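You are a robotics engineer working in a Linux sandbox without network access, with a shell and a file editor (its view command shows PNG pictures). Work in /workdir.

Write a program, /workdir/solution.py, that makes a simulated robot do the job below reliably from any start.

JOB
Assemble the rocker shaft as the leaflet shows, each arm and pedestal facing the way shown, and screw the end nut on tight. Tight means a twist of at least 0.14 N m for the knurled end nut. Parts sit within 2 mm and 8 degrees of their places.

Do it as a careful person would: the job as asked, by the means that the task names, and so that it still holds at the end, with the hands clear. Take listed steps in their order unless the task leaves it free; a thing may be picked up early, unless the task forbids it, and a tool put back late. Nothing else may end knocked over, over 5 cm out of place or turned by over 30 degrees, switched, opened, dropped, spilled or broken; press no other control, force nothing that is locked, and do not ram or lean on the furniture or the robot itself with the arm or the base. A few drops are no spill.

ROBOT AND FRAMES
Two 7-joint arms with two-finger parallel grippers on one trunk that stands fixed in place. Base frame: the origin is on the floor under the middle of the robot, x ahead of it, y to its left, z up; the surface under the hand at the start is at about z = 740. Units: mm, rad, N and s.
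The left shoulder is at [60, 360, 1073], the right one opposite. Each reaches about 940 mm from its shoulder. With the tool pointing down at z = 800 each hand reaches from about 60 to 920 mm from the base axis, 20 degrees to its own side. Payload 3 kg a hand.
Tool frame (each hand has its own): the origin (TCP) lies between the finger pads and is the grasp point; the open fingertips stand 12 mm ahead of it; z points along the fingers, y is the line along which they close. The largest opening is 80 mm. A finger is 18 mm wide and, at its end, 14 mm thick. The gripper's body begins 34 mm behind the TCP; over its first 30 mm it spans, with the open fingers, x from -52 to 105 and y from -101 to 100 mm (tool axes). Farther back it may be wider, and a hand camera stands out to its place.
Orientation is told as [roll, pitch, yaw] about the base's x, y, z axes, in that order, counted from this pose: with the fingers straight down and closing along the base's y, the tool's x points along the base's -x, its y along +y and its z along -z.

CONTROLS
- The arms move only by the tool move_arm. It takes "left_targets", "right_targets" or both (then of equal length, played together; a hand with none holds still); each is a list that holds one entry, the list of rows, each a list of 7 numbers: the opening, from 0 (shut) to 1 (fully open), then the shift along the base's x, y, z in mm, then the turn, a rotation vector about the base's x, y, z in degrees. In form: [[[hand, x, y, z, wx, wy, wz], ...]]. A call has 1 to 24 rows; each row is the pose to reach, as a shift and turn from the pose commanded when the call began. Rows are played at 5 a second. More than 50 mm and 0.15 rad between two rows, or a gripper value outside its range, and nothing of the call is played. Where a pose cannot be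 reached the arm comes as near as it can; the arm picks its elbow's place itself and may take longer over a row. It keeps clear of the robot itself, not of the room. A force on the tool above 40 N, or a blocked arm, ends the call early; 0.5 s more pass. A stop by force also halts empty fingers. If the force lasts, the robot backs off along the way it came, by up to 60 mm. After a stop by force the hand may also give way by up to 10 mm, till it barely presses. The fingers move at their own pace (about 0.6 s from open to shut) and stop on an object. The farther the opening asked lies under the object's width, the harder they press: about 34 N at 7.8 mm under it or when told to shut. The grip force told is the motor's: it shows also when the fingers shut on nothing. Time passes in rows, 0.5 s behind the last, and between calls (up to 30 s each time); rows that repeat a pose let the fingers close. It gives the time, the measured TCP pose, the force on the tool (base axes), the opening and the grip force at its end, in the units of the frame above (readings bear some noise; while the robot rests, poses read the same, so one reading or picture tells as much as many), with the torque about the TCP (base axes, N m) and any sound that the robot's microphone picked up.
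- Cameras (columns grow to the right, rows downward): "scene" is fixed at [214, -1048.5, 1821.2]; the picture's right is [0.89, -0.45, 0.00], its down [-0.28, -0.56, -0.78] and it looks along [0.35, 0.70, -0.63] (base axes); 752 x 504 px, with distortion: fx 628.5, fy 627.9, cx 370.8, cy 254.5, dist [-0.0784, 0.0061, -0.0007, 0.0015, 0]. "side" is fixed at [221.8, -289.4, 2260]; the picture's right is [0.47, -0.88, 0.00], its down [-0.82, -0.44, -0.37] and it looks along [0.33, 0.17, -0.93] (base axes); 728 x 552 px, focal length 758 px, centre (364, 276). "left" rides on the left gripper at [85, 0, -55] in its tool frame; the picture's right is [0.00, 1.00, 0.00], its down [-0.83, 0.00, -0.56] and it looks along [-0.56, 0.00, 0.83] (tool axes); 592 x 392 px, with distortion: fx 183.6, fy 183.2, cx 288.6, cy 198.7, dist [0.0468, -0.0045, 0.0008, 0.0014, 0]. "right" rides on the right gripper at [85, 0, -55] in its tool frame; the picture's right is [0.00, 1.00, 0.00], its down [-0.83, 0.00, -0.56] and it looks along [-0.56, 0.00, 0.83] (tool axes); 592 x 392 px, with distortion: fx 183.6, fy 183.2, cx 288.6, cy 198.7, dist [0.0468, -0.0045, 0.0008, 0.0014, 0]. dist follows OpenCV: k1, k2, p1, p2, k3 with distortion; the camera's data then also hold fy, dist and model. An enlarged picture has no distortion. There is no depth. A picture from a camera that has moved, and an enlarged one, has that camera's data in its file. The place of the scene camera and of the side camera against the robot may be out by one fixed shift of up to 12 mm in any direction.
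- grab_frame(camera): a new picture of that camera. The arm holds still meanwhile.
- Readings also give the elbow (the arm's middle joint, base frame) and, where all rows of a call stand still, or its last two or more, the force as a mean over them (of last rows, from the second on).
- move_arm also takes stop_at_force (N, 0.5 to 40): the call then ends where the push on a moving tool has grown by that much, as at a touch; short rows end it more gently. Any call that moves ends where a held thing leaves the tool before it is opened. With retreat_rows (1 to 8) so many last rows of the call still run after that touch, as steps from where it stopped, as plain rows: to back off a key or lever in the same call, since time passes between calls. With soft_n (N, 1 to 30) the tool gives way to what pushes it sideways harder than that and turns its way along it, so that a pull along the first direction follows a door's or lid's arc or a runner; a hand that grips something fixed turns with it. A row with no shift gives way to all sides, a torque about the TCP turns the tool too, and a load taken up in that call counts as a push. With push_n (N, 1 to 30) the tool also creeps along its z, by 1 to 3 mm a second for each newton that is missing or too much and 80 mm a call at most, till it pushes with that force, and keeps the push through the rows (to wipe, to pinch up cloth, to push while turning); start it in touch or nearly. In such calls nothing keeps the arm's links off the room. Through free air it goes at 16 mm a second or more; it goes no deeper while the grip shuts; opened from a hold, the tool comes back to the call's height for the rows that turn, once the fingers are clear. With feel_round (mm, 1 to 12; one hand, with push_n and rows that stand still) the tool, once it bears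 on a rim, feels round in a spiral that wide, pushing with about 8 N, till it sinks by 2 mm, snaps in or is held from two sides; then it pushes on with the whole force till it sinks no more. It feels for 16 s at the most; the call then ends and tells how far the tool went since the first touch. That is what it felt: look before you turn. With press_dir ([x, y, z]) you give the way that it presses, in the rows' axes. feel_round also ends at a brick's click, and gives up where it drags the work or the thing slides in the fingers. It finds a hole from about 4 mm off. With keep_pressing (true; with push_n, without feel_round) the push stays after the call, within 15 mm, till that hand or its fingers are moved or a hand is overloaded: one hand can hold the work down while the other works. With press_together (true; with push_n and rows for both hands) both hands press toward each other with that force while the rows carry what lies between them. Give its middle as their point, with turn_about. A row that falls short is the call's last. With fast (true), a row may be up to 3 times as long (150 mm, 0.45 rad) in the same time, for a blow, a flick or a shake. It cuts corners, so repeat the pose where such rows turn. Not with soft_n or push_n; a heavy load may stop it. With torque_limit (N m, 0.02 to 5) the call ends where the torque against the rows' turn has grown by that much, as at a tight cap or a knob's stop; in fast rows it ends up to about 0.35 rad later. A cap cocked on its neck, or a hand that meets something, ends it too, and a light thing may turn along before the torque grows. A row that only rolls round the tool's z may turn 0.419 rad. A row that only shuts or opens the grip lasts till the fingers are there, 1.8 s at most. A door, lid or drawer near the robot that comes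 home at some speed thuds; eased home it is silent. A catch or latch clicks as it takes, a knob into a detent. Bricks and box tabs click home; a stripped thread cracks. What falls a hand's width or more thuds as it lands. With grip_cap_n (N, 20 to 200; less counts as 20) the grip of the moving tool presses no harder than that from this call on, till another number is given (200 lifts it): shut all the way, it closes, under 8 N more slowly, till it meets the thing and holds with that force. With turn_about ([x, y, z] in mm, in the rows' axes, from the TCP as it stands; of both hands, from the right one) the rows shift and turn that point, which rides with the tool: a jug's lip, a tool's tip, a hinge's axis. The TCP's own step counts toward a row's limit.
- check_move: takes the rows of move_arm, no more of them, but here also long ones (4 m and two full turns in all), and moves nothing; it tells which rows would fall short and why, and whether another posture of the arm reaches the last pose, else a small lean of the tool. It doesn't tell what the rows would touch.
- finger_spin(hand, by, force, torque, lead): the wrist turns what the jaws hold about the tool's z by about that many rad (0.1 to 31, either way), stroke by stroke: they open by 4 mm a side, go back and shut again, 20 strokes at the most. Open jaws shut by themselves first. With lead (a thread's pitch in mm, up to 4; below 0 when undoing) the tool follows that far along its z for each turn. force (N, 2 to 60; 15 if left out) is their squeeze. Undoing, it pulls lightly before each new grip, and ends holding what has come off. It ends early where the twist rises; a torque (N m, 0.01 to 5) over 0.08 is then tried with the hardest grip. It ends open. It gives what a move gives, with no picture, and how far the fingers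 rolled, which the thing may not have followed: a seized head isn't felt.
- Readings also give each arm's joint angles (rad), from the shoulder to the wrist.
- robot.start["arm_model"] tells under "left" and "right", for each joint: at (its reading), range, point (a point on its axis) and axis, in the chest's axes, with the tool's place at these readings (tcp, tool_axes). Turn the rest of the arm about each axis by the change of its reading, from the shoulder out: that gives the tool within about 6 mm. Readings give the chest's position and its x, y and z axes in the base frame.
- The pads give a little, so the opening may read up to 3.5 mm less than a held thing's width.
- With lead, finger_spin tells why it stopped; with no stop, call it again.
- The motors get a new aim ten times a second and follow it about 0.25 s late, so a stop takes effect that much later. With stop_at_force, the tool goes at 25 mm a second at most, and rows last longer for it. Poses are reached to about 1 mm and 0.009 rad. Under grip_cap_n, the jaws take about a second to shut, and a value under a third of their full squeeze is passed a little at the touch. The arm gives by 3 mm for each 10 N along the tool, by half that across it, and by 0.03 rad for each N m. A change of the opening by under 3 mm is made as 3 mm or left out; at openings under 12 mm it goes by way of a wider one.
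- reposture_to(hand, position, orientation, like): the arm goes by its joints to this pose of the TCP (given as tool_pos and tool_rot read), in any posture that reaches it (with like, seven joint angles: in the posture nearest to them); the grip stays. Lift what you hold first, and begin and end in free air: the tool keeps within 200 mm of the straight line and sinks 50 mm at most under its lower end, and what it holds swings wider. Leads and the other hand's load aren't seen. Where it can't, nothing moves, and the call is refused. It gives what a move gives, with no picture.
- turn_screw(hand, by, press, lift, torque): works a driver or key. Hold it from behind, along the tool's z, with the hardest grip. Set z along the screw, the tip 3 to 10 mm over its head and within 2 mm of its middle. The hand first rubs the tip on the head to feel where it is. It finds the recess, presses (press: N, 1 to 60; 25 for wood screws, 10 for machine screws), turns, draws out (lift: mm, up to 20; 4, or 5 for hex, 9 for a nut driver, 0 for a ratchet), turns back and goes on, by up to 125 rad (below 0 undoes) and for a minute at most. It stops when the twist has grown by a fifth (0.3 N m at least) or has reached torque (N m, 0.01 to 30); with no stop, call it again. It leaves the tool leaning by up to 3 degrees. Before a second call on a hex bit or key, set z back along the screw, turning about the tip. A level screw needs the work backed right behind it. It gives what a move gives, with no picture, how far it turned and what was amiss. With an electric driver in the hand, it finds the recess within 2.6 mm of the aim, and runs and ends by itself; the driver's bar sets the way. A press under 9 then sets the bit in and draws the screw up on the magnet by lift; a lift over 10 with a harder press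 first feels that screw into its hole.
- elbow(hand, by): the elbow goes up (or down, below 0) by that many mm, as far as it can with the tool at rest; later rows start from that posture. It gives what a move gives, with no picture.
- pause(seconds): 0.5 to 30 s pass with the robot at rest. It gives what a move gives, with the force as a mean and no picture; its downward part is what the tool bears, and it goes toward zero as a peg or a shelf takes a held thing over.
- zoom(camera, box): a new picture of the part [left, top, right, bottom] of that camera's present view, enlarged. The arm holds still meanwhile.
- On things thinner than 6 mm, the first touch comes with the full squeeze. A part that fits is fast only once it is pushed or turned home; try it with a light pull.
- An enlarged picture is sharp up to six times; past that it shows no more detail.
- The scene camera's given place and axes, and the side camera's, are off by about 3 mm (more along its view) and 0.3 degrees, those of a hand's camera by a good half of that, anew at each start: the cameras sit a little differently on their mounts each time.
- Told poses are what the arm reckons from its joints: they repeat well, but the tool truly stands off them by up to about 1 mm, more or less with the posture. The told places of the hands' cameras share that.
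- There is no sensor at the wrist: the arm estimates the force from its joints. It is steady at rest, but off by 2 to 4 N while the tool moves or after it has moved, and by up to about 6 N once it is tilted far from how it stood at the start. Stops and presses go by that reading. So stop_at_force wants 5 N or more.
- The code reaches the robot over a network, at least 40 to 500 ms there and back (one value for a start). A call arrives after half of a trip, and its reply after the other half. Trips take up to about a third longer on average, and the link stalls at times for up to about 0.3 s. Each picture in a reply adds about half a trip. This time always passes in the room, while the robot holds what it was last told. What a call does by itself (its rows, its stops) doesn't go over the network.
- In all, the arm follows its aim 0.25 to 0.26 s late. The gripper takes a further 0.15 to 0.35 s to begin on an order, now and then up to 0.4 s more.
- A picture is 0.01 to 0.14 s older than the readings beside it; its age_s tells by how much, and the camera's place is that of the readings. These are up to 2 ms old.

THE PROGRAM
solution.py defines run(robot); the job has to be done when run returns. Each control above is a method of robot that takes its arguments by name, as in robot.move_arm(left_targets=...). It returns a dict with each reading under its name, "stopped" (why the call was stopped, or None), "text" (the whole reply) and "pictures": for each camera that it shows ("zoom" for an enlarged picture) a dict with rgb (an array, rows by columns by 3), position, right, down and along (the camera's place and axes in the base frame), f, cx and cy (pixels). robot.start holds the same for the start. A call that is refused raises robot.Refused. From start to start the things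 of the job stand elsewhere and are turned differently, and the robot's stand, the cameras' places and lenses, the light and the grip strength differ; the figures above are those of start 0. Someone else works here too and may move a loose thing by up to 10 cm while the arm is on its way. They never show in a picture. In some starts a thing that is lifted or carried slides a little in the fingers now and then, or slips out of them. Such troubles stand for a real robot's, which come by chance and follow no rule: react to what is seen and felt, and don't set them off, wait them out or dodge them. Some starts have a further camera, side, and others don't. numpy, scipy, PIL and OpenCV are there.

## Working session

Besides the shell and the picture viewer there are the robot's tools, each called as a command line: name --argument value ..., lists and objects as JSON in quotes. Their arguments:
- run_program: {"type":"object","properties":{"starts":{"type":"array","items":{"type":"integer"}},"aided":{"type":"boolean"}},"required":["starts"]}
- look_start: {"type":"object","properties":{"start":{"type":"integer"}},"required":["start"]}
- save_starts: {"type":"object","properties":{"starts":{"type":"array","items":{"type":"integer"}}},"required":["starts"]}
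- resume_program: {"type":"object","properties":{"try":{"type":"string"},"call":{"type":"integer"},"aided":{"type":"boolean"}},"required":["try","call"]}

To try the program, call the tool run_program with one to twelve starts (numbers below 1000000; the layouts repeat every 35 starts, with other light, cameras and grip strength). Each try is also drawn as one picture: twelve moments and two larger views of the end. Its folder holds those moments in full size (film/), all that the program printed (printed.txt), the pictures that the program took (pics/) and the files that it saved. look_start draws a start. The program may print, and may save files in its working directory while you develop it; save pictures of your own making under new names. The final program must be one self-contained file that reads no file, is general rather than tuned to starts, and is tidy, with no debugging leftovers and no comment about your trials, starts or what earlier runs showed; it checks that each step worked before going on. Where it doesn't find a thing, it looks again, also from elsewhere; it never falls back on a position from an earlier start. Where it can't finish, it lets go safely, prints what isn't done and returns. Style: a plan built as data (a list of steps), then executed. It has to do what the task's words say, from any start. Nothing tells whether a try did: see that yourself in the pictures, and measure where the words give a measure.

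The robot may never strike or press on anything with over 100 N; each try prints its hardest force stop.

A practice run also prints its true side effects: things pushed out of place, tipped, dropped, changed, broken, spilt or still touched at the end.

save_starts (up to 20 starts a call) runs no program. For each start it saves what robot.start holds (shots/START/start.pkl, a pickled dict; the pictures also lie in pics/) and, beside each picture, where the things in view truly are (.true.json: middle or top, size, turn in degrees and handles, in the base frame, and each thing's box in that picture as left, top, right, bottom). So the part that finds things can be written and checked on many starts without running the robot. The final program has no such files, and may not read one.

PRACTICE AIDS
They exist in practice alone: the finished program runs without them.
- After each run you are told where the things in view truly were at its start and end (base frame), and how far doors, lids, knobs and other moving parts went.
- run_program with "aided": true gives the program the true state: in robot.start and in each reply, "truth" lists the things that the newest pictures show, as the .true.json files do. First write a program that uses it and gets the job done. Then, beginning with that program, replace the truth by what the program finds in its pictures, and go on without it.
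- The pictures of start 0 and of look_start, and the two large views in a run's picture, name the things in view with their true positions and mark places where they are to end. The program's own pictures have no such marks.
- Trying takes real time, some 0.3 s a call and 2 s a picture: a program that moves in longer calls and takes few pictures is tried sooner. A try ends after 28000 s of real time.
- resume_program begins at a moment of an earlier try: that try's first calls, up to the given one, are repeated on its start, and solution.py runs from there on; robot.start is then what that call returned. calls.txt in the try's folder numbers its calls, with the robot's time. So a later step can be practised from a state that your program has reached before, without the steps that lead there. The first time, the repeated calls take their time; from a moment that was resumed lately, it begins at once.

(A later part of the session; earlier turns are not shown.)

```bash
cd /workdir && cat src/c_vision.py
```

```text
# -------------------------------------------------------------------------------------- vision

class View:
    """A picture without distortion. The camera's axes are right, down and along."""

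    def __init__(self, rgb, camera, lens, valid=None):
        self.camera, self.lens = camera, lens
        self.tone = np.log(cv2.GaussianBlur(rgb.astype(np.float32), (0, 0), 0.9) + 10)
        self.clear = np.ones(rgb.shape[:2], bool) if valid is None else valid

    def local(self, points):
        return (points - self.camera[:3, 3]) @ self.camera[:3, :3]

    def pixels(self, local):
        return local[..., :2] / local[..., 2:] * self.lens[0, 0] + self.lens[:2, 2]

    def project(self, points):
        return self.pixels(self.local(points))

    def on_level(self, pixel, z):
        ray = self.camera[:3, :3] @ np.linalg.solve(self.lens, [*pixel, 1.0])
        return self.camera[:3, 3] + ray * (z - self.camera[2, 3]) / ray[2]

    def scale(self, point):
        """Pixels for each mm at that point."""
        return self.lens[0, 0] / self.local(point)[2]

    def silhouette(self, shape, pose, grow=0.0, corner=(0, 0), size=None):
        """The pixels that a shape covers, widened by some pixels, in a window of the picture."""
        mask = np.zeros(size or self.clear.shape, np.uint8)
        for solid in shape.solids:
            local = self.local(apply(pose, solid))
            ahead, behind = local[local[:, 2] > 8], local[local[:, 2] <= 8, None]
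            cuts = ahead + (behind - ahead) * (ahead[:, 2:] - 8) / (ahead - behind)[..., 2:]
            flat = self.pixels(np.r_[ahead, cuts.reshape(-1, 3)]) - corner
            if len(flat):
                cv2.fillConvexPoly(mask, cv2.convexHull(np.int32(np.round(flat * 8))), 1, shift=3)
        return widened(mask, grow)

    def hide(self, shape, pose, grow=0.0):
        self.clear = self.clear & ~self.silhouette(shape, pose, grow)

    def cut(self, window):
        """The part of the view within a slice of rows and one of columns."""
        piece = copy.copy(self)
        piece.tone, piece.clear, piece.lens = self.tone[window].copy(), self.clear[window], self.lens.copy()
        piece.lens[:2, 2] -= window[1].start, window[0].start
        return piece

    def table_scale(self):
        """Pixels for each mm on the table, in a view from above."""
        return self.lens[0, 0] / (self.camera[2, 3] - TABLE)


def widened(mask, pixels):
    """A mask made wider, or narrower for a number below zero."""
    size = 2 * int(round(abs(pixels))) + 1
    disc = cv2.getStructuringElement(cv2.MORPH_ELLIPSE, (size, size))
    return (cv2.dilate if pixels > 0 else cv2.erode)(mask.astype(np.uint8), disc) > 0


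def sample(image, pixels):
    return cv2.remap(image.astype(np.float32, copy=False), np.float32(pixels), None, cv2.INTER_LINEAR)


def outline(view, shape, pose, spacing):
    """Points on a shape's visible edges, in its own frame, and their normals in the picture."""
    lines = []
    for solid in shape.solids:
        flat = np.float32(view.project(apply(pose, solid)))
        lines.append(solid[cv2.convexHull(flat, returnPoints=False)[:, 0]])
    eye = apply(inverse(pose), view.camera[:3, 3])
    lines += [rim for rim, facing in shape.rims if unit(eye - rim[0]) @ facing > 0.15]
    free = view.clear & ~view.silhouette(shape, pose, -1.5)
    points, normals = [np.zeros((0, 3))], [np.zeros((0, 2))]
    for index, line in enumerate(lines):
        loop = np.r_[line, line[:1]]
        sides = np.diff(view.project(apply(pose, loop)), axis=0)
        run = np.r_[0, np.cumsum(norm(sides))]
        marks = np.linspace(0, run[-1], int(np.clip(run[-1] / spacing, 8, 400)), endpoint=False)
        dots = np.transpose([np.interp(marks, run, column) for column in loop.T])
        mask = free if index < len(shape.solids) else view.clear
        shown = sample(mask, view.project(apply(pose, dots))[None])[0] > 0.5
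        points.append(dots[shown])
        normals.append(unit(sides[np.searchsorted(run, marks[shown], "right") - 1, ::-1] * (1, -1)))
    return np.vstack(points), np.vstack(normals)


def edge_evidence(view, shape, pose, offsets):
    """Edge strength across each outline point at offsets in mm, and how each nudge shifts it."""
    scale = view.scale(pose[:3, 3])
    points, normals = outline(view, shape, pose, max(2.0, 1.2 * scale))
    if not len(points):
        return np.zeros((0, len(offsets))), np.zeros((0, 6))
    flat = view.project(apply(pose, points))
    slopes = [np.sum((view.project(apply(nudged(pose, step), points)) - flat) * normals, 1)
              for step in 1e-3 * np.eye(6)]
    line = flat[:, None] + scale * offsets[:, None] * normals[:, None]
    across = normals[:, None]
    along = 0.4 * scale * across[..., ::-1] * (1, -1)
    change = sum(sample(view.tone, line + across + way * along) - sample(view.tone, line - across + way * along)
                 for way in (-1, 0, 1)) / 3
    grey = change.mean(2, keepdims=True)
    strength = np.hypot(grey[..., 0], 1.5 * norm(change - grey))
    strength *= sample(view.clear, line) > 0.99
    return strength / (strength + 0.15), np.transpose(slopes) * 1e3 / scale


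GUESSES = np.r_[np.zeros((1, 6)), np.random.default_rng(1).normal(size=(1500, 6))]


def fit(views, shape, pose, spread):
    """Lays a shape on the edges in the views; gives its pose and the share of it that they bear out.

    The spread says how far the pose may be off along and about its own axes, in mm and degrees.
    """
    spread = np.r_[spread[:3], np.radians(spread[3:])] + 1e-6
    first, share = pose, 0.0
    reach = 2.5 * max(spread[:3].max(), 20 * spread[3:].max()) + 1
    offsets = np.arange(-round(reach * 10), round(reach * 10) + 1) / 10
    for width in (1.0, 0.5, 0.25, 0, 0, 0, 0):
        strength, slopes = map(np.vstack, zip(*(edge_evidence(view, shape, pose, offsets) for view in views)))
        if len(slopes) < 12:
            return first, 0.0
        off = difference(first, pose) / spread
        if width:
            soft = cv2.GaussianBlur(strength, (0, 1), 0.8 * width * reach, sigmaY=1e-3)
            steps = width * GUESSES
            cells = np.int32(np.round(10 * ((steps * spread) @ slopes.T - offsets[0])))
            score = soft[np.arange(len(soft)), np.clip(cells, 0, len(offsets) - 1)].mean(1)
            step = steps[np.argmax(score - 0.002 * np.sum((steps + off) ** 2, 1))]
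        else:
            peaks = (strength > np.roll(strength, 1, 1)) & (strength >= np.roll(strength, -1, 1))
            best = np.argmax(strength * peaks * np.exp(-offsets ** 2 / 2), 1)
            miss, sharp = offsets[best], (strength * peaks)[np.arange(len(best)), best]
            share = float(np.mean(np.exp(-miss ** 2) * np.minimum(sharp / 0.3, 1) ** 2))
            weights = sharp * np.maximum(1 - (miss / 1.5) ** 2, 0) ** 2
            terms = slopes * spread
            step = np.linalg.solve(terms.T * weights @ terms + np.eye(6), terms.T * weights @ miss - off)
        pose = nudged(pose, step * spread)
    return pose, share


def from_above(tiles, camera, area, scale):
    """Joins one camera's pictures to a view straight down on an area (near, far, right, left)."""
    near, far, right, left = area
    level = np.eye(4)
    level[:3] = np.transpose([(0, -1, 0), (-1, 0, 0), (0, 0, -1), camera[:3, 3]])
    x, y, z = camera[:3, 3]
    lens = scale * np.array([[z - TABLE, 0, left - y], [0, z - TABLE, far - x], [0, 0, 1 / scale]])
    size = int(scale * (left - right)), int(scale * (far - near))
    total = np.zeros((size[1], size[0], 4), np.float32)
    for rgb, tile_lens in tiles:
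        inside = np.pad(np.ones(np.subtract(rgb.shape[:2], 2), np.uint8), 1)
        weight = cv2.distanceTransform(inside, cv2.DIST_L1, 3)[..., None]
        warp = lens @ level[:3, :3].T @ camera[:3, :3] @ np.linalg.inv(tile_lens)
        total += cv2.warpPerspective(np.dstack([rgb * weight, weight]), warp, size)
    return View(total[..., :3] / np.maximum(total[..., 3:], 1e-3), level, lens, total[..., 3] > 2)


def level_out(view):
    """Makes the tones of a view from above count from that of the table near each pixel."""
    tone = view.tone
    for slack in (0.13, 0.08):
        plain = view.clear & (np.ptp(tone, axis=2) < slack) & (np.abs(tone[..., 1]) < 0.9)
        sums = cv2.resize(np.dstack([tone, np.ones_like(plain)]) * plain[..., None], None,
                          fx=0.125, fy=0.125, interpolation=cv2.INTER_AREA)
        sums = cv2.GaussianBlur(sums, (0, 0), 3 * view.table_scale())
        tone = tone - cv2.resize(sums[..., :3] / (sums[..., 3:] + 0.02), plain.shape[::-1])
    view.tone = tone


def colour_masks(view):
    """Sorts the pixels of a view, whose tones count from that of the table, by their colour."""
    light = view.tone[..., 1]
    red, blue = view.tone[..., 0] - light, view.tone[..., 2] - light
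    masks = {
        "red": (red > 0.28) & (blue > -0.12),
        "blue": (blue > 0.45) & (red < -0.2) & (blue + red > 0.05),
        "green": (red < -0.19) & (blue + red < -0.03) & (blue > -0.1) & (light < 0.3),
        "brass": (blue < -0.28) | (blue < -0.1) & (light > 0.45)}
    masks["grey"] = (blue - red > 0.11) & (np.abs(red) < 0.25) & ~masks["green"]
    masks["thing"] = (masks["red"] | (blue - red > 0.09) | (light < -0.65)) & ~masks["green"]
    return masks


def match(view, mask, shape, pose, reach):
    """The pose, shifted level by up to reach, whose silhouette best fills the mask, and its score."""
    corners = shape.corners(pose)
    middle, flat = corners.mean(0), view.project(corners)
    scale = view.scale(middle)
    corner = np.floor(flat.min(0) - 5 * scale)
    size = np.int32(flat.max(0) + 5 * scale - corner)
    inside = view.silhouette(shape, pose, 0, corner, tuple(size[::-1]))
    around = widened(inside, 4 * scale) & ~inside
    template = np.float32(inside / inside.sum() - around / around.sum()) / 2
    margin = int(reach * scale)
    shift = np.c_[np.eye(2), margin - corner]
    marked, clear = (cv2.warpAffine(image.view(np.uint8), shift, tuple(size + 2 * margin), flags=cv2.INTER_NEAREST)
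                     for image in (mask, view.clear))
    scores = cv2.matchTemplate(np.float32(clear * (2.0 * marked - 1)), template, cv2.TM_CCORR)
    _, score, _, place = cv2.minMaxLoc(scores)
    return shifted(pose, view.on_level(view.project(middle) + place - margin, middle[2]) - middle), score


def best_of(results):
    return max(results, key=lambda result: result[1])


def find_stand(views):
    """The stand's pose, or None."""
    greens = [colour_masks(view)["green"] for view in views]
    pose, _ = best_of(match(view, green, PLATE, frame((700, 0, TABLE), yaw), 300)
                      for view, green in zip(views, greens) for yaw in range(-24, 25, 4))
    pose, _ = fit(views, PLATE, pose, (4, 4, 0, 0, 0, 2))
    pose, share = fit(views, STAND, pose, (1.5, 1.5, 0, 0, 0, 0.7))
    return pose if share > 0.4 else None


def find_card(views, card, stand):
    """The pose of one of the leaning cards, or None."""
    papers = [widened(widened(colour_masks(view)["thing"], 3), -3) for view in views]
    bands = [paper & ~widened(paper, -7 * view.table_scale()) for view, paper in zip(views, papers)]
    where = apply(stand, card.place)
    for reach, yaws in ((150, range(-16, 17, 2)), (20, np.arange(-16, 17, 0.7))):
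        pose, score = best_of(match(view, band, card.margin(), frame(where, yaw, card.slope), reach)
                              for view, band in zip(views, bands) for yaw in yaws)
        where = pose[:3, 3]
    return pose if score > 0.25 else None


def find_parts(view, stand, disturbed):
    """The parts that a view from above shows, and the pixels where it shows none.

    Parts are expected upright, but for those of the kinds that have been disturbed.
    """
    masks, scale, parts = colour_masks(view), view.table_scale(), []
    bare = view.clear & ~masks["thing"] & ~masks["brass"]
    for colour, bridge in (("red", 15), ("blue", 15), ("brass", 10), ("grey", 4)):
        marked = widened(widened(masks[colour] & view.clear, -0.7 * scale), 0.7 * scale)
        while marked.any():
            blobs = widened(widened(marked & view.clear, bridge * scale), -bridge * scale) | marked
            _, labels, stats, centres = cv2.connectedComponentsWithStats(blobs.view(np.uint8))
            largest = 1 + stats[1:, cv2.CC_STAT_AREA].argmax()
            area, centre = stats[largest, cv2.CC_STAT_AREA] / scale ** 2, centres[largest]
            if area < 120:
                break
            window = tuple(slice(max(0, int(at - 110 * scale)), int(at + 110 * scale)) for at in centre[::-1])
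            mask = blobs if colour == "brass" else masks["thing"] | blobs
            floor = floor_at(view.on_level(centre, TABLE + 15), stand)
            readings = area < 6000 and explain(view.cut(window), mask[window], colour, floor,
                                               centre - (window[1].start, window[0].start), disturbed)
            if readings:
                parts.append(best_of(readings)[0])
                view.hide(parts[-1].kind.shape, parts[-1].pose, 2 * scale)
            marked &= view.clear if readings and (marked & ~view.clear).any() else labels != largest
    return parts, bare


def floor_at(point, stand):
    """The height of what a part lies on at that point: the table, or the stand's plate."""
    local, corners = apply(inverse(stand), point)[:2], PLATE.solids[0][:, :2]
    return TABLE + PLATE_TOP * np.all((corners.min(0) < local) & (local < corners.max(0)))


def explain(view, mask, colour, floor, pixel, disturbed):
    """The parts of this colour that may be the blob at a pixel, with their scores."""
    guesses, readings = [], []
    for kind in (kind for kind in KINDS.values() if kind.colour == colour):
        for rest in kind.rests()[:None if kind in disturbed else 1]:
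            shape, middle = kind.shape.moved(rest), kind.middle(rest)
            place = view.on_level(pixel, floor + middle[2]) - middle
            turns = range(0, 360, 12) if kind.facing or lean(rest) > 10 else (0,)
            poses, fills = zip(*(match(view, mask, shape, frame(place, yaw), 16) for yaw in turns))
            peaks = np.flatnonzero(fills >= np.maximum(np.roll(fills, 1), np.roll(fills, -1)))
            guesses += [(fills[i], kind, rest, poses[i], len(turns) > 1) for i in peaks]
    least = max(0.5, max(guess[0] for guess in guesses) - 0.25)
    for _, kind, rest, pose, turns in (guess for guess in guesses if guess[0] > least):
        shape = kind.shape.moved(rest)
        pose, share = fit([view], shape, pose, (2, 2, 0, 0, 0, 5 * turns))
        part = Part(kind, pose @ rest)
        score = match(view, mask, shape, pose, 1)[1] + share + likeness(view, part) + 0.02 * part.is_upright()
        if share > 0.45 and score > 1.05:
            readings.append((part, score))
    return readings


def vote(value, limit, doubt):
    return 0.15 * np.clip((value - limit) / doubt, -1, 1)


def likeness(view, part):
    """A score for what the outline does not tell.

    A dark gap parts a washer from its peg, a pedestal is light, the table shows through the spring,
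    and the nut is plain but for the bore at its lower end.
    """
    def light_on(radius, z):
        return sample(view.tone[..., 1], view.project(apply(part.pose, circle(radius, z)))[None]).mean()

    shape, scale = part.kind.shape, view.table_scale()
    inside = view.silhouette(shape, part.pose, -2.5 * scale) & view.clear
    if shape is ARM or not inside.any():
        return 0.0
    if shape is WASHER:
        return vote(light_on(3, 3) - light_on(7.5, 3), 0.05, 0.1) * part.is_perched()
    light = np.median(view.tone[inside, 1])
    if shape is PEDESTAL:
        return 2 * vote(light, -0.2, 0.2)
    hue = view.tone[..., 2] - view.tone[..., 0]
    ripple = cv2.GaussianBlur(hue, (0, 0), 0.5 * scale) - cv2.GaussianBlur(hue, (0, 0), 2 * scale)
    coiled = vote(np.median(np.abs(ripple[inside])), 0.024, 0.006)
    if shape is SPRING:
        grain = coil_grain(view, part.pose)
        aligned = vote(grain, 0.78, 0.07) if part.is_upright() else 0.6 * (grain - 0.75)
        return coiled + aligned + 2 * min(0, vote(-light, 0.5, 0.2))
    sees_top = apply(inverse(part.pose), view.camera[:3, 3])[2] > 0
    hollow = vote(light_on(8, sees_top * part.kind.height) - light_on(2.5, sees_top * part.kind.height), 0.2, 0.1)
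    return -coiled + min(0, -hollow if sees_top else hollow) + 2 * min(0, vote(-light, -0.1, 0.1))


def coil_grain(view, pose):
    """How much of the picture's contrast runs across the coils that a spring at this pose shows."""
    rings = np.array([circle(10, z) for z in range(2, 23, 2)])
    eye = apply(inverse(pose), view.camera[:3, 3])
    facing = (rings[..., :2] @ eye[:2] > 0) | (np.abs(rings[..., 2] - 12 - 10 * np.sign(eye[2])) < 3)
    flat = view.project(apply(pose, rings))
    along = unit(np.roll(flat, 1, 1) - np.roll(flat, -1, 1))[facing]
    slopes = sample(np.dstack(np.gradient(view.tone[..., 1])[::-1]), flat)[facing]
    return 1 - np.sum(dot(slopes, along) ** 2) / np.sum(slopes ** 2 + 1e-9)


def find_on_shaft(view, kind, stand, seat):
    """A part of this kind that a view of the shaft shows on its seat or above it; or None."""
    masks, light = colour_masks(view), view.tone[..., 1]
    mask = {"blue arm": view.tone[..., 2] - view.tone[..., 0] > 0.75, "pedestal": masks["grey"] & (light > -0.3),
            "spring": masks["grey"] & (light < -0.5)}.get(kind.name, masks[kind.colour])
    heights = np.arange(seat, TIP - 4)
    probes = view.project(apply(stand, kind.probes + heights[:, None, None] * UP))
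    shares = sample(mask & view.clear, probes).mean(1)
    find_on_shaft.shares = shares
    if shares.max() < 0.7:
        return None
    height = seat if shares[0] > 0.7 else heights[shares > 0.7].mean()
    poses = [stand @ frame((0, 0, height), yaw) for yaw in range(0, 360 if kind.facing else 1, 10)]
    pose, _ = best_of(match(view, mask, kind.shape, pose, 1) for pose in poses)
    loose = 3 * (height > seat)
    return Part(kind, fit([view], kind.shape, pose, (0.7, 0.7, 1 + loose, loose, loose, 4 * kind.facing))[0])


def find_turn(view, part):
    """The pose of an arm on the shaft, with the turn that a view shows."""
    return best_of(fit([view], ARM, part.pose @ frame(yaw=yaw), (0.7, 0.7, 0.3, 0, 0, 3)) for yaw in range(-18, 19, 6))[0]
```

```bash
cd /workdir && cat src/d_kin.py src/e_plan.py
```

```text
# ---------------------------------------------------------------------------------- kinematics

UPPER_ARM, FOREARM = 326.6, 392.8       # from the shoulder to the elbow, and on to the wrist
ELBOW_SETS = np.radians([14.63, 12.13])  # how far these two links' own axes point above the elbow
WRIST_LINK, HAND_LINK = 88.0, 207.0     # from the wrist to the tool's axis, and along it to the TCP


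class Kinematics:
    """One arm with its elbow at the highest, for many tool poses at once."""

    def __init__(self, model, chest):
        self.shoulder = np.add(model["point"][0], chest)
        self.sense = np.sign(model["axis"][0][2])     # the two arms are mirror images
        self.low, self.high = np.array(model["range"]).T + [[0.08], [-0.08]]
        self.low[3], self.low[5] = 0.6, 0.25

    def solve(self, poses):
        """The joint angles, whether they reach the poses, and the balls that fill the forearm."""
        along = poses[:, :3, 2]
        flange = poses[:, :3, 3] - HAND_LINK * along
        forearm, link = flange - self.shoulder, 0
        for _ in range(10):
            wanted = unit(forearm - dot(forearm, along)[:, None] * along)
            link = unit(link + 1.5 * wanted)
            wrist = flange - WRIST_LINK * link
            reach = wrist - self.shoulder
            span = np.clip(norm(reach), 100, UPPER_ARM + FOREARM)
            slope, outward = np.arccos(reach[:, 2] / norm(reach)), unit(reach * (1, 1, 0))
            drop = slope + ELBOW_SETS[1] + corner(FOREARM, span, UPPER_ARM)
            forearm = np.sin(drop)[:, None] * outward + np.cos(drop)[:, None] * UP
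        rise, side = slope - ELBOW_SETS[0] - corner(UPPER_ARM, span, FOREARM), np.cross(link, along)
        joints = np.transpose([
            self.sense * np.arctan2(reach[:, 1], reach[:, 0]), rise, 0 * rise, drop - rise,
            self.sense * twist(np.cross(UP, outward), side, forearm), np.arccos(dot(forearm, along)),
            self.sense * twist(-link, poses[:, :3, 0], along)])
        joints[:, 6] -= 2 * np.pi * (joints[:, 6] > np.pi + (self.low[6] + self.high[6]) / 2)
        reached = (norm(link - wanted) < 0.02) & np.all((self.low < joints) & (joints < self.high), 1)
        centres = wrist[:, None] + FOREARM_BALLS[:, :3] @ np.stack([-forearm, self.sense * side, link], 1)
        return joints, reached, np.dstack([centres, np.tile(FOREARM_BALLS[:, 3], (len(poses), 1))])

    def strain(self, joints):
        """A cost for being near the end of the reach or of a joint's range."""
        return 8 * np.maximum(0.35 - np.minimum(joints - self.low, self.high - joints), 0).sum(1)

    def angles(self, poses):
        """The tool's yaw, pitch and roll, with the yaw counted the way that the wrist is wound."""
        joints = self.solve(poses)[0]
        wound = self.sense * np.degrees(joints[:, 0] - joints[:, 6])
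        angles = Rotation.from_matrix(poses[:, :3, :3] * (-1, 1, -1)).as_euler("ZYX", degrees=True)
        angles[:, 0] = wound + wrapped(angles[:, 0] - wound)
        return angles

    def line(self, start, end, step):
        """Poses in short steps from one pose to another, turning the way that the wrist allows."""
        ends = np.array([start, end])
        angles = self.angles(ends)
        if norm(difference(start, end)[3:]) < 0.3:
            angles[1, 0] = angles[0, 0] + wrapped(angles[1, 0] - angles[0, 0])
        count = int(max(norm((end - start)[:3, 3]) / step, np.abs(angles[1] - angles[0]).sum() / 6)) + 1
        return shifted(tool_frames(np.linspace(*angles, count + 1)), np.linspace(*ends[:, :3, 3], count + 1))[1:]

    def hand_balls(self, opening):
        """Balls that fill the gripper, in the tool frame."""
        finger = FINGER_BALLS + (0, opening / 2, 0, 0)
        return np.r_[BODY_BALLS * (1, self.sense, 1, 1), finger, finger * (1, -1, 1, 1)]


def corner(first, second, opposite):
    """A triangle's angle between two of its sides."""
    return np.arccos(np.clip((first ** 2 + second ** 2 - opposite ** 2) / (2 * first * second), -1, 1))


def twist(start, end, axis):
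    return np.arctan2(dot(np.cross(start, end), axis), dot(start, end))


# Balls of the forearm: back from the wrist, along the wrist's axis, toward the tool's axis; radius.
FOREARM_BALLS = np.array([
    (0, 0, 0, 54), (0, 40, 0, 57), (0, 82, 0, 56), (40, 88, 0, 46), (80, 88, 0, 42), (120, 80, 0, 44),
    (160, 55, 0, 54), (200, 25, 0, 62), (240, 0, 0, 64), (290, 0, 0, 66), (340, 0, 0, 70), (0, 0, 44, 54)], float)

# Balls of the gripper's body, its camera, the box on its back and the last links, in the tool frame.
BODY_BALLS = np.array(
    [(x, y, -44, 12) for x in (-10, 10) for y in np.linspace(-90, 90, 13)]
    + [(0, y, z, r) for z, r in ((-58, 25), (-80, 28)) for y in np.linspace(-79, 79, 9)]
    + [(0, y, -92, 35) for y in (-25, 0, 25)]
    + [(0, 55, -108, 22), (0, 82, -102, 22), (90, 0, -64, 24), (64, 0, -80, 13), (46, 0, -92, 13)]
    + [(x, y, z, 27) for x in (-14, 14) for y, z in ((-68, -122), (-50, -138))]
    + [(-45, y, z, 9) for y in (-10, 0, 10) for z in (-49, -63, -77)]
    + [(0, 0, z, 50) for z in (-130, -160, -195, -230, -250)], float)

# Balls of one finger, with y counted outward from its pad.
FINGER_BALLS = np.array(
    [(x, y, z, 2) for x in (-7, 0, 7) for y in (2, 12) for z in (10, 3, -4)]
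    + [(x, 10, -13, 7) for x in (-3, 3)] + [(0, 15, -25, 11)], float)


def placed(balls, poses):
    """Balls given in a frame, for each of that frame's poses."""
    centres = balls[:, :3] @ poses[:, :3, :3].transpose(0, 2, 1) + poses[:, None, :3, 3]
    return np.concatenate([centres, np.broadcast_to(balls[:, 3:], centres.shape[:2] + (1,))], 2)


# ------------------------------------------------------------------------------------ planning

SAFE_Z = 995.0      # a TCP this high carries any part over the shaft
ROOMY = 20.0        # more clearance than this counts as the same
TIGHT = 9.0         # with less clearance than this, the arm feels its way
OUT_OF_REACH = -99.0    # stands for the clearance of a pose that the arm can't take
EASY = 9.0          # a way that costs no more than this needs no improving
PITCHES = (0, -9, 10, -18, 20, -26, 30, 42, 54)
STEEP_PITCHES = (-26, -18, 0, 42, 54, 59, 64)


class Room:
    """What the robot has to keep clear of, as boxes with rounded upright edges."""

    def __init__(self, things):
        self.boxes = []
        for shape, pose in things:
            for solid in shape.solids:
                low, high = solid.min(0), solid.max(0)
                half = (high - low) / 2
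                rounding = half[0] if len(solid) > 8 and abs(half[0] - half[1]) < 0.01 else 0.0
                bounds = apply(pose, box(*zip(low, high)))
                self.boxes.append((bounds.min(0), bounds.max(0), pose @ frame(low + half),
                                   half - (rounding, rounding, 0), rounding))
        self.boxes.sort(key=lambda entry: -entry[1][2])

    def clearance(self, balls):
        """For each set of balls, the least distance to a box; far below zero if one is in the table."""
        flat = balls.reshape(-1, 4)
        least = np.where(flat[:, 2] - flat[:, 3] < TABLE, -ROOMY, ROOMY)
        x, y, z, radius = flat.T
        spans = np.array([x - radius, x + radius, y - radius, y + radius, z - radius])
        index = np.arange(len(flat))
        for low, high, pose, half, rounding in self.boxes:
            kept = spans[4] < high[2] + ROOMY
            if kept.sum() < 0.7 * len(kept):
                spans, index = spans[:, kept], index[kept]
            near = index[(spans[0] < high[0] + ROOMY) & (spans[1] > low[0] - ROOMY) & (spans[4] < high[2] + ROOMY)
                         & (spans[2] < high[1] + ROOMY) & (spans[3] > low[1] - ROOMY)]
            beyond = np.maximum(np.abs((flat[near, :3] - pose[:3, 3]) @ pose[:3, :3]) - half, 0)
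            level = np.maximum(np.hypot(beyond[:, 0], beyond[:, 1]) - rounding, 0)
            least[near] = np.minimum(least[near], np.hypot(level, beyond[:, 2]) - radius[near])
        return least.reshape(balls.shape[:-1]).min(-1, initial=ROOMY)

    def check(self, arm, poses, opening, load=None):
        """The clearance at each tool pose, far below zero out of reach, and the arm's strain there."""
        joints, reached, forearm = arm.solve(poses)
        clearance = np.where(reached, self.clearance(forearm), OUT_OF_REACH)
        balls = arm.hand_balls(opening) if load is None else np.r_[arm.hand_balls(opening), load]
        open_question = clearance > -8
        clearance[open_question] = np.minimum(clearance[open_question],
                                              self.clearance(placed(balls, poses[open_question])))
        return clearance, arm.strain(joints)

    def cost(self, arm, poses, opening):
        """How awkward it is to come straight down to each pose; infinite where it can't be done."""
        clearance, strain = self.check(arm, poses, opening)
        possible = (clearance > 1) & arm.solve(raised(poses, SAFE_Z))[1]
        return np.where(possible, 12 / np.maximum(clearance, 1) + strain, np.inf)

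    def shows(self, cameras, point):
        """Whether each hand camera has a free view of a point on the table, ahead of the fingers."""
        eyes, shares = cameras[:, :3, 3], np.linspace(0, 1, 25)[:, None]
        ray = point + 12 * UP + shares * (eyes - point - 12 * UP)[:, None]
        cone = np.dstack([ray, np.minimum(18 * (1 - shares), ray[..., 2:] - TABLE - 27)])
        x, y, z = np.einsum("ni,nij->jn", point - eyes, cameras[:, :3, :3])
        return (self.clearance(cone) > 0) & (np.abs(x) < 0.9 * z) & (-0.75 * z < y) & (y < 0.15 * z)

    def route(self, arm, start, goal, opening, load=None, shaft=None):
        """Tool poses that go up and across until they are over the goal; or None."""
        best, most = None, 1.0
        for stops in courses(arm, start, goal, load is not None, shaft):
            across = np.concatenate([stops[:1], *(arm.line(*ends, 15) for ends in zip(stops, stops[1:]))])
            clearance = self.check(arm, across, opening, load)[0]
            least = clearance[np.argmax(clearance > OUT_OF_REACH):].min()
            if least > most:
                best, most = stops, least
            if most > TIGHT:
                break
        if best is None:
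            return None
        return np.concatenate([arm.line(*ends, 40 if load is None else 25) for ends in zip([start, *best], best)])


def courses(arm, start, goal, loaded, shaft):
    """Rows of poses by which a hand may pass from over one pose to over another, the simplest first.

    A load stays as low as is clear, and for the shaft it rises only when it is near.
    """
    ends = np.array([start, goal])
    if shaft is not None and gap(start, shaft) > 150:
        sides = unit((start - shaft)[:3, 3] * (1, 1, 0)), np.array([-1, 0, 0])
        for z, side in itertools.product((800, 860), sides):
            foot = shifted(goal, (shaft - goal)[:3, 3] + 140 * side)
            yield np.array([*raised([start, foot], z), raised(foot, goal[2, 3]), goal])
    is_short = gap(start, goal) < 40 and norm(difference(start, goal)[3:]) < 0.3
    for z in (0, 800, 860) * bool(is_short or loaded) + (SAFE_Z, 1040, 1090):
        yield raised(ends, z)
    level = shifted(tool_frames(arm.angles(ends) * (1, 0, 0)), ends[:, :3, 3])
    for z in (860, SAFE_Z):
        yield raised([start, *level, goal], z)
    for z, x, turns in itertools.product((1020, 1090), (620, 540, 460), (ends, level)):
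        middle = (x, ends[:, 1, 3].mean(), z)
        yield raised([start, *shifted(turns, middle - ends[:, :3, 3]), goal], SAFE_Z)


def load_balls(shape, pose):
    """Small balls that mark out a shape."""
    points = np.vstack([solid[::max(1, len(solid) // 12)] for solid in shape.solids])
    return np.c_[apply(pose, points), np.full(len(points), 1)]


def cheapest(ways):
    return min(filter(None, ways), key=lambda way: way.cost, default=None)


@dataclass
class Lookout:
    """A place from which a hand can look at something."""

    cost: float
    hand: "Hand"
    pose: np.ndarray


def lookout(room, hand, point, heights):
    """The best place from which a hand can look at a point on the table; or None."""
    yaw, ahead, z = grid(range(-180, 180, 30), (0, 60, 120, 180, 250), heights).T
    poses = tool_frames(np.c_[yaw, 0 * yaw, 0 * yaw])
    poses[:, :3, 3] = point + (ahead[:, None] - 85) * poses[:, :3, 0]
    poses[:, 2, 3] = z
    cameras = poses @ hand.mount
    costs = 4 * room.cost(hand.arm, poses, hand.opening) + np.abs(yaw) / 60 + hand.effort(poses)
    costs += norm(cameras[:, :3, 3] - point) / 60 + 3 * np.abs(ahead / (z - TABLE) - 0.4)
    costs[~room.shows(cameras, point)] = np.inf
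    return Lookout(costs.min(), hand, poses[costs.argmin()]) if np.isfinite(costs.min()) else None


@dataclass
class Grasp:
    """A way to take a part, and where it is to be let go."""

    cost: float
    hand: "Hand"
    part: Part
    pose: np.ndarray        # the tool's pose at the grasp
    opening: float          # the jaws' opening on the way down
    width: float            # the part's width between the pads
    held: np.ndarray        # the part's pose in the tool frame, once the pads have squared it
    target: np.ndarray = None


def grasps(room, hand, part, pitches=PITCHES, rough=False):
    """The ways in which a hand can take a part, the best first. A rough grasp may turn or tilt it."""
    kind = part.kind
    rolls = np.unique(np.linspace(-1, 1, 5) * kind.roll * (rough and not part.is_thin()))
    number, pitch, roll = grid(range(len(kind.grips)), (0,) if part.is_thin() else pitches, rolls).T
    turn, x, width, skew = np.array(kind.grips, float)[np.int32(number)].T
    closing = tool_frames(np.c_[turn, 0 * x, 0 * x])[:, :3, 1] @ part.pose[:3, :3].T
    yaw = np.degrees(np.arctan2(-closing[:, 0], closing[:, 1])) + skew
    poses = tool_frames(np.c_[yaw, pitch, roll])
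    poses = shifted(poses, apply(part.pose, np.c_[x, 0 * x, 0 * x + kind.height / 2]) - kind.hold * poses[:, :3, 2])
    floor = kind.bottom(part.pose) - kind.perch * part.is_perched()
    poses = raised(poses, floor + 3 - (poses[:, 2, :3] @ box((-9, 9), (-33, 33), (12,)).T).min(1))
    usable = np.abs(closing[:, 2]) < (0.35 if kind.shape is PEDESTAL else 0.15)
    usable &= np.abs(skew) <= (0 if lean(part.pose) > 20 else 90 if rough else 18 if kind.shape is ARM else 9)
    costs, openings = np.full(len(poses), np.inf), width + 16
    for size, spare in itertools.product(set(width), (16, 8)):
        chosen = np.flatnonzero(usable & (width == size))
        cost = room.cost(hand.arm, poses[chosen], size + spare) + (16 - spare) / 4
        openings[chosen[cost < costs[chosen]]] = size + spare
        costs[chosen] = np.minimum(cost, costs[chosen])
    costs += np.abs(pitch) / 8 + np.abs(roll) / 4 + np.abs(skew) / 9 + width / 20 + hand.effort(poses)
    for i in np.argsort(costs)[:np.isfinite(costs).sum()]:
        held = inverse(tool_frame(poses[i, :3, 3], yaw[i], pitch[i])) @ part.pose
        yield Grasp(costs[i], hand, part, poses[i], openings[i], width[i], held)


def transfer(room, ways, targets, bias):
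    """The best of these grasps that can bring the part to one of the targets, which each add a cost."""
    best = None
    for grasp in ways:
        if best and best.cost < grasp.cost + 1.5:
            break
        drops, arm = targets @ inverse(grasp.held), grasp.hand.arm
        costs = room.cost(arm, drops, grasp.width + 4) + np.abs(arm.angles(drops)[:, 0]) / 150 + bias
        if np.isfinite(costs.min()):
            best = cheapest([best, replace(grasp, cost=grasp.cost + costs.min(), target=targets[costs.argmin()])])
    return best


def tumble(room, hand, part, places):
    """The best grasp that sets an upset part down on its feet, or a nut on its side on the way there."""
    kind, best = part.kind, None
    turns = tool_frames(grid(range(-180, 180, 30), range(-52, 87, 6), (0,)))
    for grasp in grasps(room, hand, part, STEEP_PITCHES):
        if best and best.cost < grasp.cost + 3:
            break
        poses = turns @ grasp.held
        tilts = kind.upset(poses)
        halfway = (kind.shape is NUT and tilt(part.pose) > 150) & (np.abs(tilts - 90) < 12)
        chosen = np.flatnonzero(halfway | (tilts < kind.steady))
        if len(chosen):
            rests = np.array([kind.resting(pose) for pose in poses[chosen]])
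            targets = np.concatenate([shifted(rests, place + lift * UP) for place in places for lift in (0, 3)])
            bias = (np.where(halfway, np.abs(tilts - 90), tilts) / 8 + 4 * np.abs(turns[:, 0, 2]))[chosen]
            best = cheapest([best, transfer(room, [grasp], targets, np.resize(np.r_[bias, bias + 1.5], len(targets)))])
    return best


@dataclass
class Slide:
    """A way to slide a part over the table under one fingertip."""

    cost: float
    hand: "Hand"
    part: Part
    pose: np.ndarray        # the tool's pose at the touch
    shift: np.ndarray
    opening: float = OPEN


def has_room(room, part, shifts):
    """Whether a part would bump into nothing after each of the shifts."""
    marks = load_balls(part.kind.shape, part.pose)
    marks[:, 2] = part.kind.bottom(part.pose) + 3
    return room.clearance(marks + shifts[:, None] @ np.eye(3, 4)) > min(2.0, room.clearance(marks) - 0.1)


def free_runs(room, part):
    """Straight runs, as rows of shifts, along which a part can slide without a bump."""
    for angle in np.radians(range(0, 360, 15)):
        shifts = np.outer(np.arange(12, 150, 12), (np.cos(angle), np.sin(angle), 0))
        yield shifts[:np.cumprod(has_room(room, part, shifts)).sum()]


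def touches(room, hand, spots, press):
    """Roomy tool poses that press a corner of the open jaws on one of the spots, and how awkward each is."""
    tries = grid(range(-180, 180, 12), range(-48, 73, 12), range(-60, 61, 12), range(len(spots)))
    jitter, found = np.random.default_rng(0).normal(size=(1200, 4)) * (1, 1, 1, 0), []
    for spread in (5, 2.5, 0):
        turns = tool_frames(tries[:, :3])
        corners = box((-9, 9), (-54, -40, 40, 54), (12,)) @ turns[:, :3, :3].transpose(0, 2, 1)
        weights = np.exp(corners @ press - (corners @ press).max(1, keepdims=True))[..., None]
        poses = shifted(turns, spots[np.int32(tries[:, 3])] - (weights * corners).sum(1) / weights.sum(1))
        clearance, awkward = room.check(hand.arm, poses, OPEN)
        awkward += np.abs(tries[:, 1:3]).sum(1) / 30 + 3 * (tries[:, 3] > 0) + hand.effort(poses)
        clearance[~hand.arm.solve(raised(poses, SAFE_Z))[1]] = OUT_OF_REACH
        best = np.argsort(awkward - clearance)[:200]
        found += [(poses[i], awkward[i]) for i in best if clearance[i] > 1.5]
        tries = np.repeat(tries[best], 6, 0) + spread * jitter
    return np.reshape([pose for pose, _ in found], (-1, 4, 4)), np.array([awkward for _, awkward in found])


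def slides(room, hand, part, runs, spots=None, press=-UP):
    """For each place along these runs to which a fingertip on a part can go, the best way to do so."""
    poses, awkward = touches(room, hand, part.spots() - 3 * UP if spots is None else spots, press)
    starts = room.check(hand.arm, poses, OPEN)[0]
    for shifts in runs:
        alive, least = np.arange(len(poses)), starts
        for shift in shifts:
            least = np.minimum(least, room.check(hand.arm, shifted(poses[alive], shift), OPEN)[0])
            alive, least = alive[least > 1.5], least[least > 1.5]
            if not len(alive):
                break
            costs = 36 / least + awkward[alive]
            yield Slide(costs.min(), hand, part, poses[alive[costs.argmin()]], shift)


def best_slide(room, hands, part):
    """The slide after which a part is easiest to take, else the one that ends nearest to such a place."""
    def trouble(shift):
        there = Part(part.kind, shifted(part.pose, shift))
        grasp = cheapest(next(grasps(room, hand, there, rough=True), None) for hand in hands)
        return grasp.cost if grasp else np.inf

    options = [slide for hand in hands for slide in slides(room, hand, part, free_runs(room, part))]
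    shifts = grid(range(-140, 21, 20), range(-140, 141, 20), (0,))
    shifts = shifts[has_room(room, part, shifts)]
    shifts = shifts[np.argsort(norm(shifts))[:70 * bool(options)]]
    troubles = np.array([trouble(shift) for shift in shifts])
    options.sort(key=lambda slide: slide.cost / 2 + np.min(troubles + norm(shifts - slide.shift) / 3, initial=99))
    return cheapest(replace(slide, cost=slide.cost / 2 + min(
        trouble(slide.shift), 10 + np.min(troubles + norm(shifts - slide.shift) / 3, initial=99)))
        for slide in options[:12])


def push_over(room, hands, part):
    """The best slide that tips an arm from its edge onto its lower face; or None."""
    run = np.outer((14, 28), unit(-part.pose[:3, 2] * (1, 1, 0)))
    return cheapest(slide for hand in hands for slide in slides(room, hand, part, [run]) if norm(slide.shift) > 20)
```

```bash
cd /workdir && cat src/f_hand.py
```

```text
# --------------------------------------------------------------------------------------- hands

class Trouble(Exception):
    """Something went wrong that a fresh look may mend."""


class Slip(Trouble):
    """A part fell from the fingers over a place on the table."""

    def __init__(self, text, place):
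        super().__init__(text)
        self.place = place


class Hand:
    """One arm with its gripper and its camera."""

    def __init__(self, robot, name):
        self.robot, self.name = robot, name
        self.arm = Kinematics(robot.start["arm_model"][name], robot.start["chest position"])
        self.picture = robot.start["pictures"][name]
        self.mount = np.eye(4)
        self.mount[:3] = np.transpose([(0, 1, 0), (-0.8272, 0, -0.5619), (-0.5619, 0, 0.8272), (85, 0, -55)])
        self.side = np.sign(self.arm.shoulder[1])
        self.rest = tool_frame((400, 520 * self.side, 1100))
        self.opening = OPEN
        self.load = None        # the part that it holds, posed in the tool frame
        self.failures = []      # poses that it failed to get to or to work at
        self.table_tone = 0.0   # how the table looks to its camera
        self.read(robot.start)

    def read(self, reply):
        name = self.name
        self.pose = tool_frame(reply[f"{name}_tool_pos"], *np.degrees(reply[f"{name}_tool_rot"])[::-1])
        self.width = reply[f"{name}_gripper_width"]
        self.joints = np.array(reply[f"{name}_joint angles"])

    def is_resting(self):
        return gap(self.pose, self.rest) < 20

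    def effort(self, poses):
        """A cost for fetching this hand, turning it, reaching across the body and repeating a failure."""
        turn = np.abs(self.arm.angles(poses)[:, 0] - self.arm.angles(self.pose[None])[0, 0])
        repeats = sum((norm((poses - pose)[:, :3, 3]) < 60) & (np.abs(poses - pose)[:, :3, :3].max((1, 2)) < 0.25)
                      for pose in self.failures)
        return (0.7 * self.is_resting() + turn / 200 + np.maximum(-self.side * poses[:, 1, 3] - 100, 0) / 50
                + 12 * repeats)

    def call(self, control, **arguments):
        """Uses a control of the robot and tells why it stopped early, if it did."""
        try:
            reply = getattr(self.robot, control)(**arguments)
        except self.robot.Refused as refusal:
            raise Trouble(f"{control} was refused: {refusal}") from refusal
        self.read(reply)
        if self.load and (self.width < 5 or "left the tool" in (reply["stopped"] or "")):
            name, self.load = self.load.kind.name, None
            raise Slip(f"the {name} slipped from the fingers", np.r_[self.pose[:2, 3], TABLE])
        return reply["stopped"]

    def play(self, poses, **options):
        """Goes through the poses and tells why it stopped early, if it did."""
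        for first in range(0, len(poses), 20):
            batch = np.array([*poses[first:first + 20]])
            batch = batch[[*range(len(batch)), -1]]
            turns = Rotation.from_matrix(batch[:, :3, :3] @ self.pose[:3, :3].T).as_rotvec(degrees=True)
            rows = np.c_[np.full(len(batch), self.opening / OPEN), (batch - self.pose)[:, :3, 3], turns]
            stopped = self.call("move_arm", **{f"{self.name}_targets": [rows.tolist()]}, **options)
            miss = difference(self.pose, batch[-1])
            if stopped or norm(miss[:3]) > 6 or norm(miss[3:]) > 0.04:
                return stopped or "it fell short"
        return None

    def follow(self, poses, **options):
        """Goes through poses that lie in free air."""
        stopped = self.play(poses, **options)
        if stopped:
            raise Trouble(f"the {self.name} arm did not get there: {stopped}")

    def go(self, pose, step=40):
        self.follow(self.arm.line(self.pose, pose, step))

    def feel(self, pose, force=10):
        """Goes slowly to a pose, or until it meets something; tells why it stopped early, if it did."""
        return self.play(self.arm.line(self.pose, pose, 4), stop_at_force=force)

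    def jaws(self, opening):
        self.opening = min(opening, OPEN)
        self.play([self.pose] * 3)

    def lift_elbow(self):
        """Brings the arm back to the posture that the plans reckon with, if it has strayed from it."""
        joints, reached, _ = self.arm.solve(self.pose[None])
        if reached[0] and np.abs(joints[0] - self.joints).max() > 0.15:
            orientation = np.radians(wrapped(self.arm.angles(self.pose[None])[0, ::-1]))
            self.call("reposture_to", hand=self.name, position=self.pose[:3, 3].tolist(),
                      orientation=orientation.tolist(), like=joints[0].tolist())

    def zoom(self, window):
        """An enlarged picture and its lens."""
        picture = self.robot.zoom(camera=self.name, box=[int(edge) for edge in window])["pictures"]["zoom"]
        return picture["rgb"], lens_of(picture)

    def window(self, points):
        """The part of the camera's picture that shows the points, as its two corners; or None."""
        local = apply(inverse(self.pose @ self.mount), points)
        local = local[local[:, 2] > 0.4 * norm(local)]
        if not len(local):
            return None
        pixels = cv2.projectPoints(local, np.zeros(3), np.zeros(3), lens_of(self.picture),
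                                   np.array(self.picture["dist"]))[0][:, 0]
        size = self.picture["rgb"].shape[1::-1]
        low, high = np.clip([pixels.min(0) - 4, pixels.max(0) + 4], 0, size)
        return (low, high) if (high - low).min() > 16 else None

    def masked(self, view):
        view.hide(gripper(self.width), self.pose, 4)
        view.tone -= self.table_tone
        return view

    def close_up(self, points):
        """A view of the points."""
        window = self.window(points)
        if window is None:
            raise Trouble(f"the {self.name} camera does not face the work")
        rgb, lens = self.zoom(np.ravel(window))
        return self.masked(View(rgb, self.pose @ self.mount, lens))

    def overlook(self, area, scale):
        """A view straight down on an area (near, far, right, left), joined from enlarged pictures."""
        camera = self.pose @ self.mount
        points = box(np.linspace(*area[:2], 30), np.linspace(*area[2:], 30), (TABLE,))
        window = self.window(points)
        if window is None:
            raise Trouble(f"the {self.name} camera does not face the table")
        enlarge = min(4.5, scale * norm(points.mean(0) - camera[:3, 3]) / self.picture["f"])
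        counts = np.int32(np.ceil(enlarge * (window[1] - window[0]) / self.picture["rgb"].shape[1::-1]))
        size = (window[1] - window[0] - 6) / counts
        tiles = [self.zoom([*(window[0] + size * cell), *(window[0] + size * cell + size + 6)])
                 for cell in np.ndindex(*counts)]
        return self.masked(from_above(tiles, camera, area, scale))

    def learn_table(self, view):
        """Takes the table's tone from a view that shows mostly table."""
        tone = np.median(view.tone[view.clear], axis=0)
        self.table_tone += tone
        view.tone -= tone
        level_out(view)

    def calibrate(self):
        """Finds the camera's true place on the gripper from its view of the open jaws."""
        rgb, lens = self.zoom((165, 190, 415, 355))
        view = View(rgb, self.mount, lens)
        view.tone = np.minimum(view.tone, np.percentile(view.tone, 3) + 0.6)
        jaws, _ = best_of(fit([view], PADS, frame(depth * self.mount[:3, 2]), (2, 2, 2, 0, 0, 0))
                          for depth in range(-10, 11, 2))
        jaws, share = fit([view], PADS, jaws, (1, 1, 1, 0, 0, 0))
        if share > 0.8:
            self.mount = shifted(self.mount, -jaws[:3, 3])


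def lens_of(picture):
    return np.array([[picture["f"], 0, picture["cx"]], [0, picture["f"], picture["cy"]], [0, 0, 1]])
```

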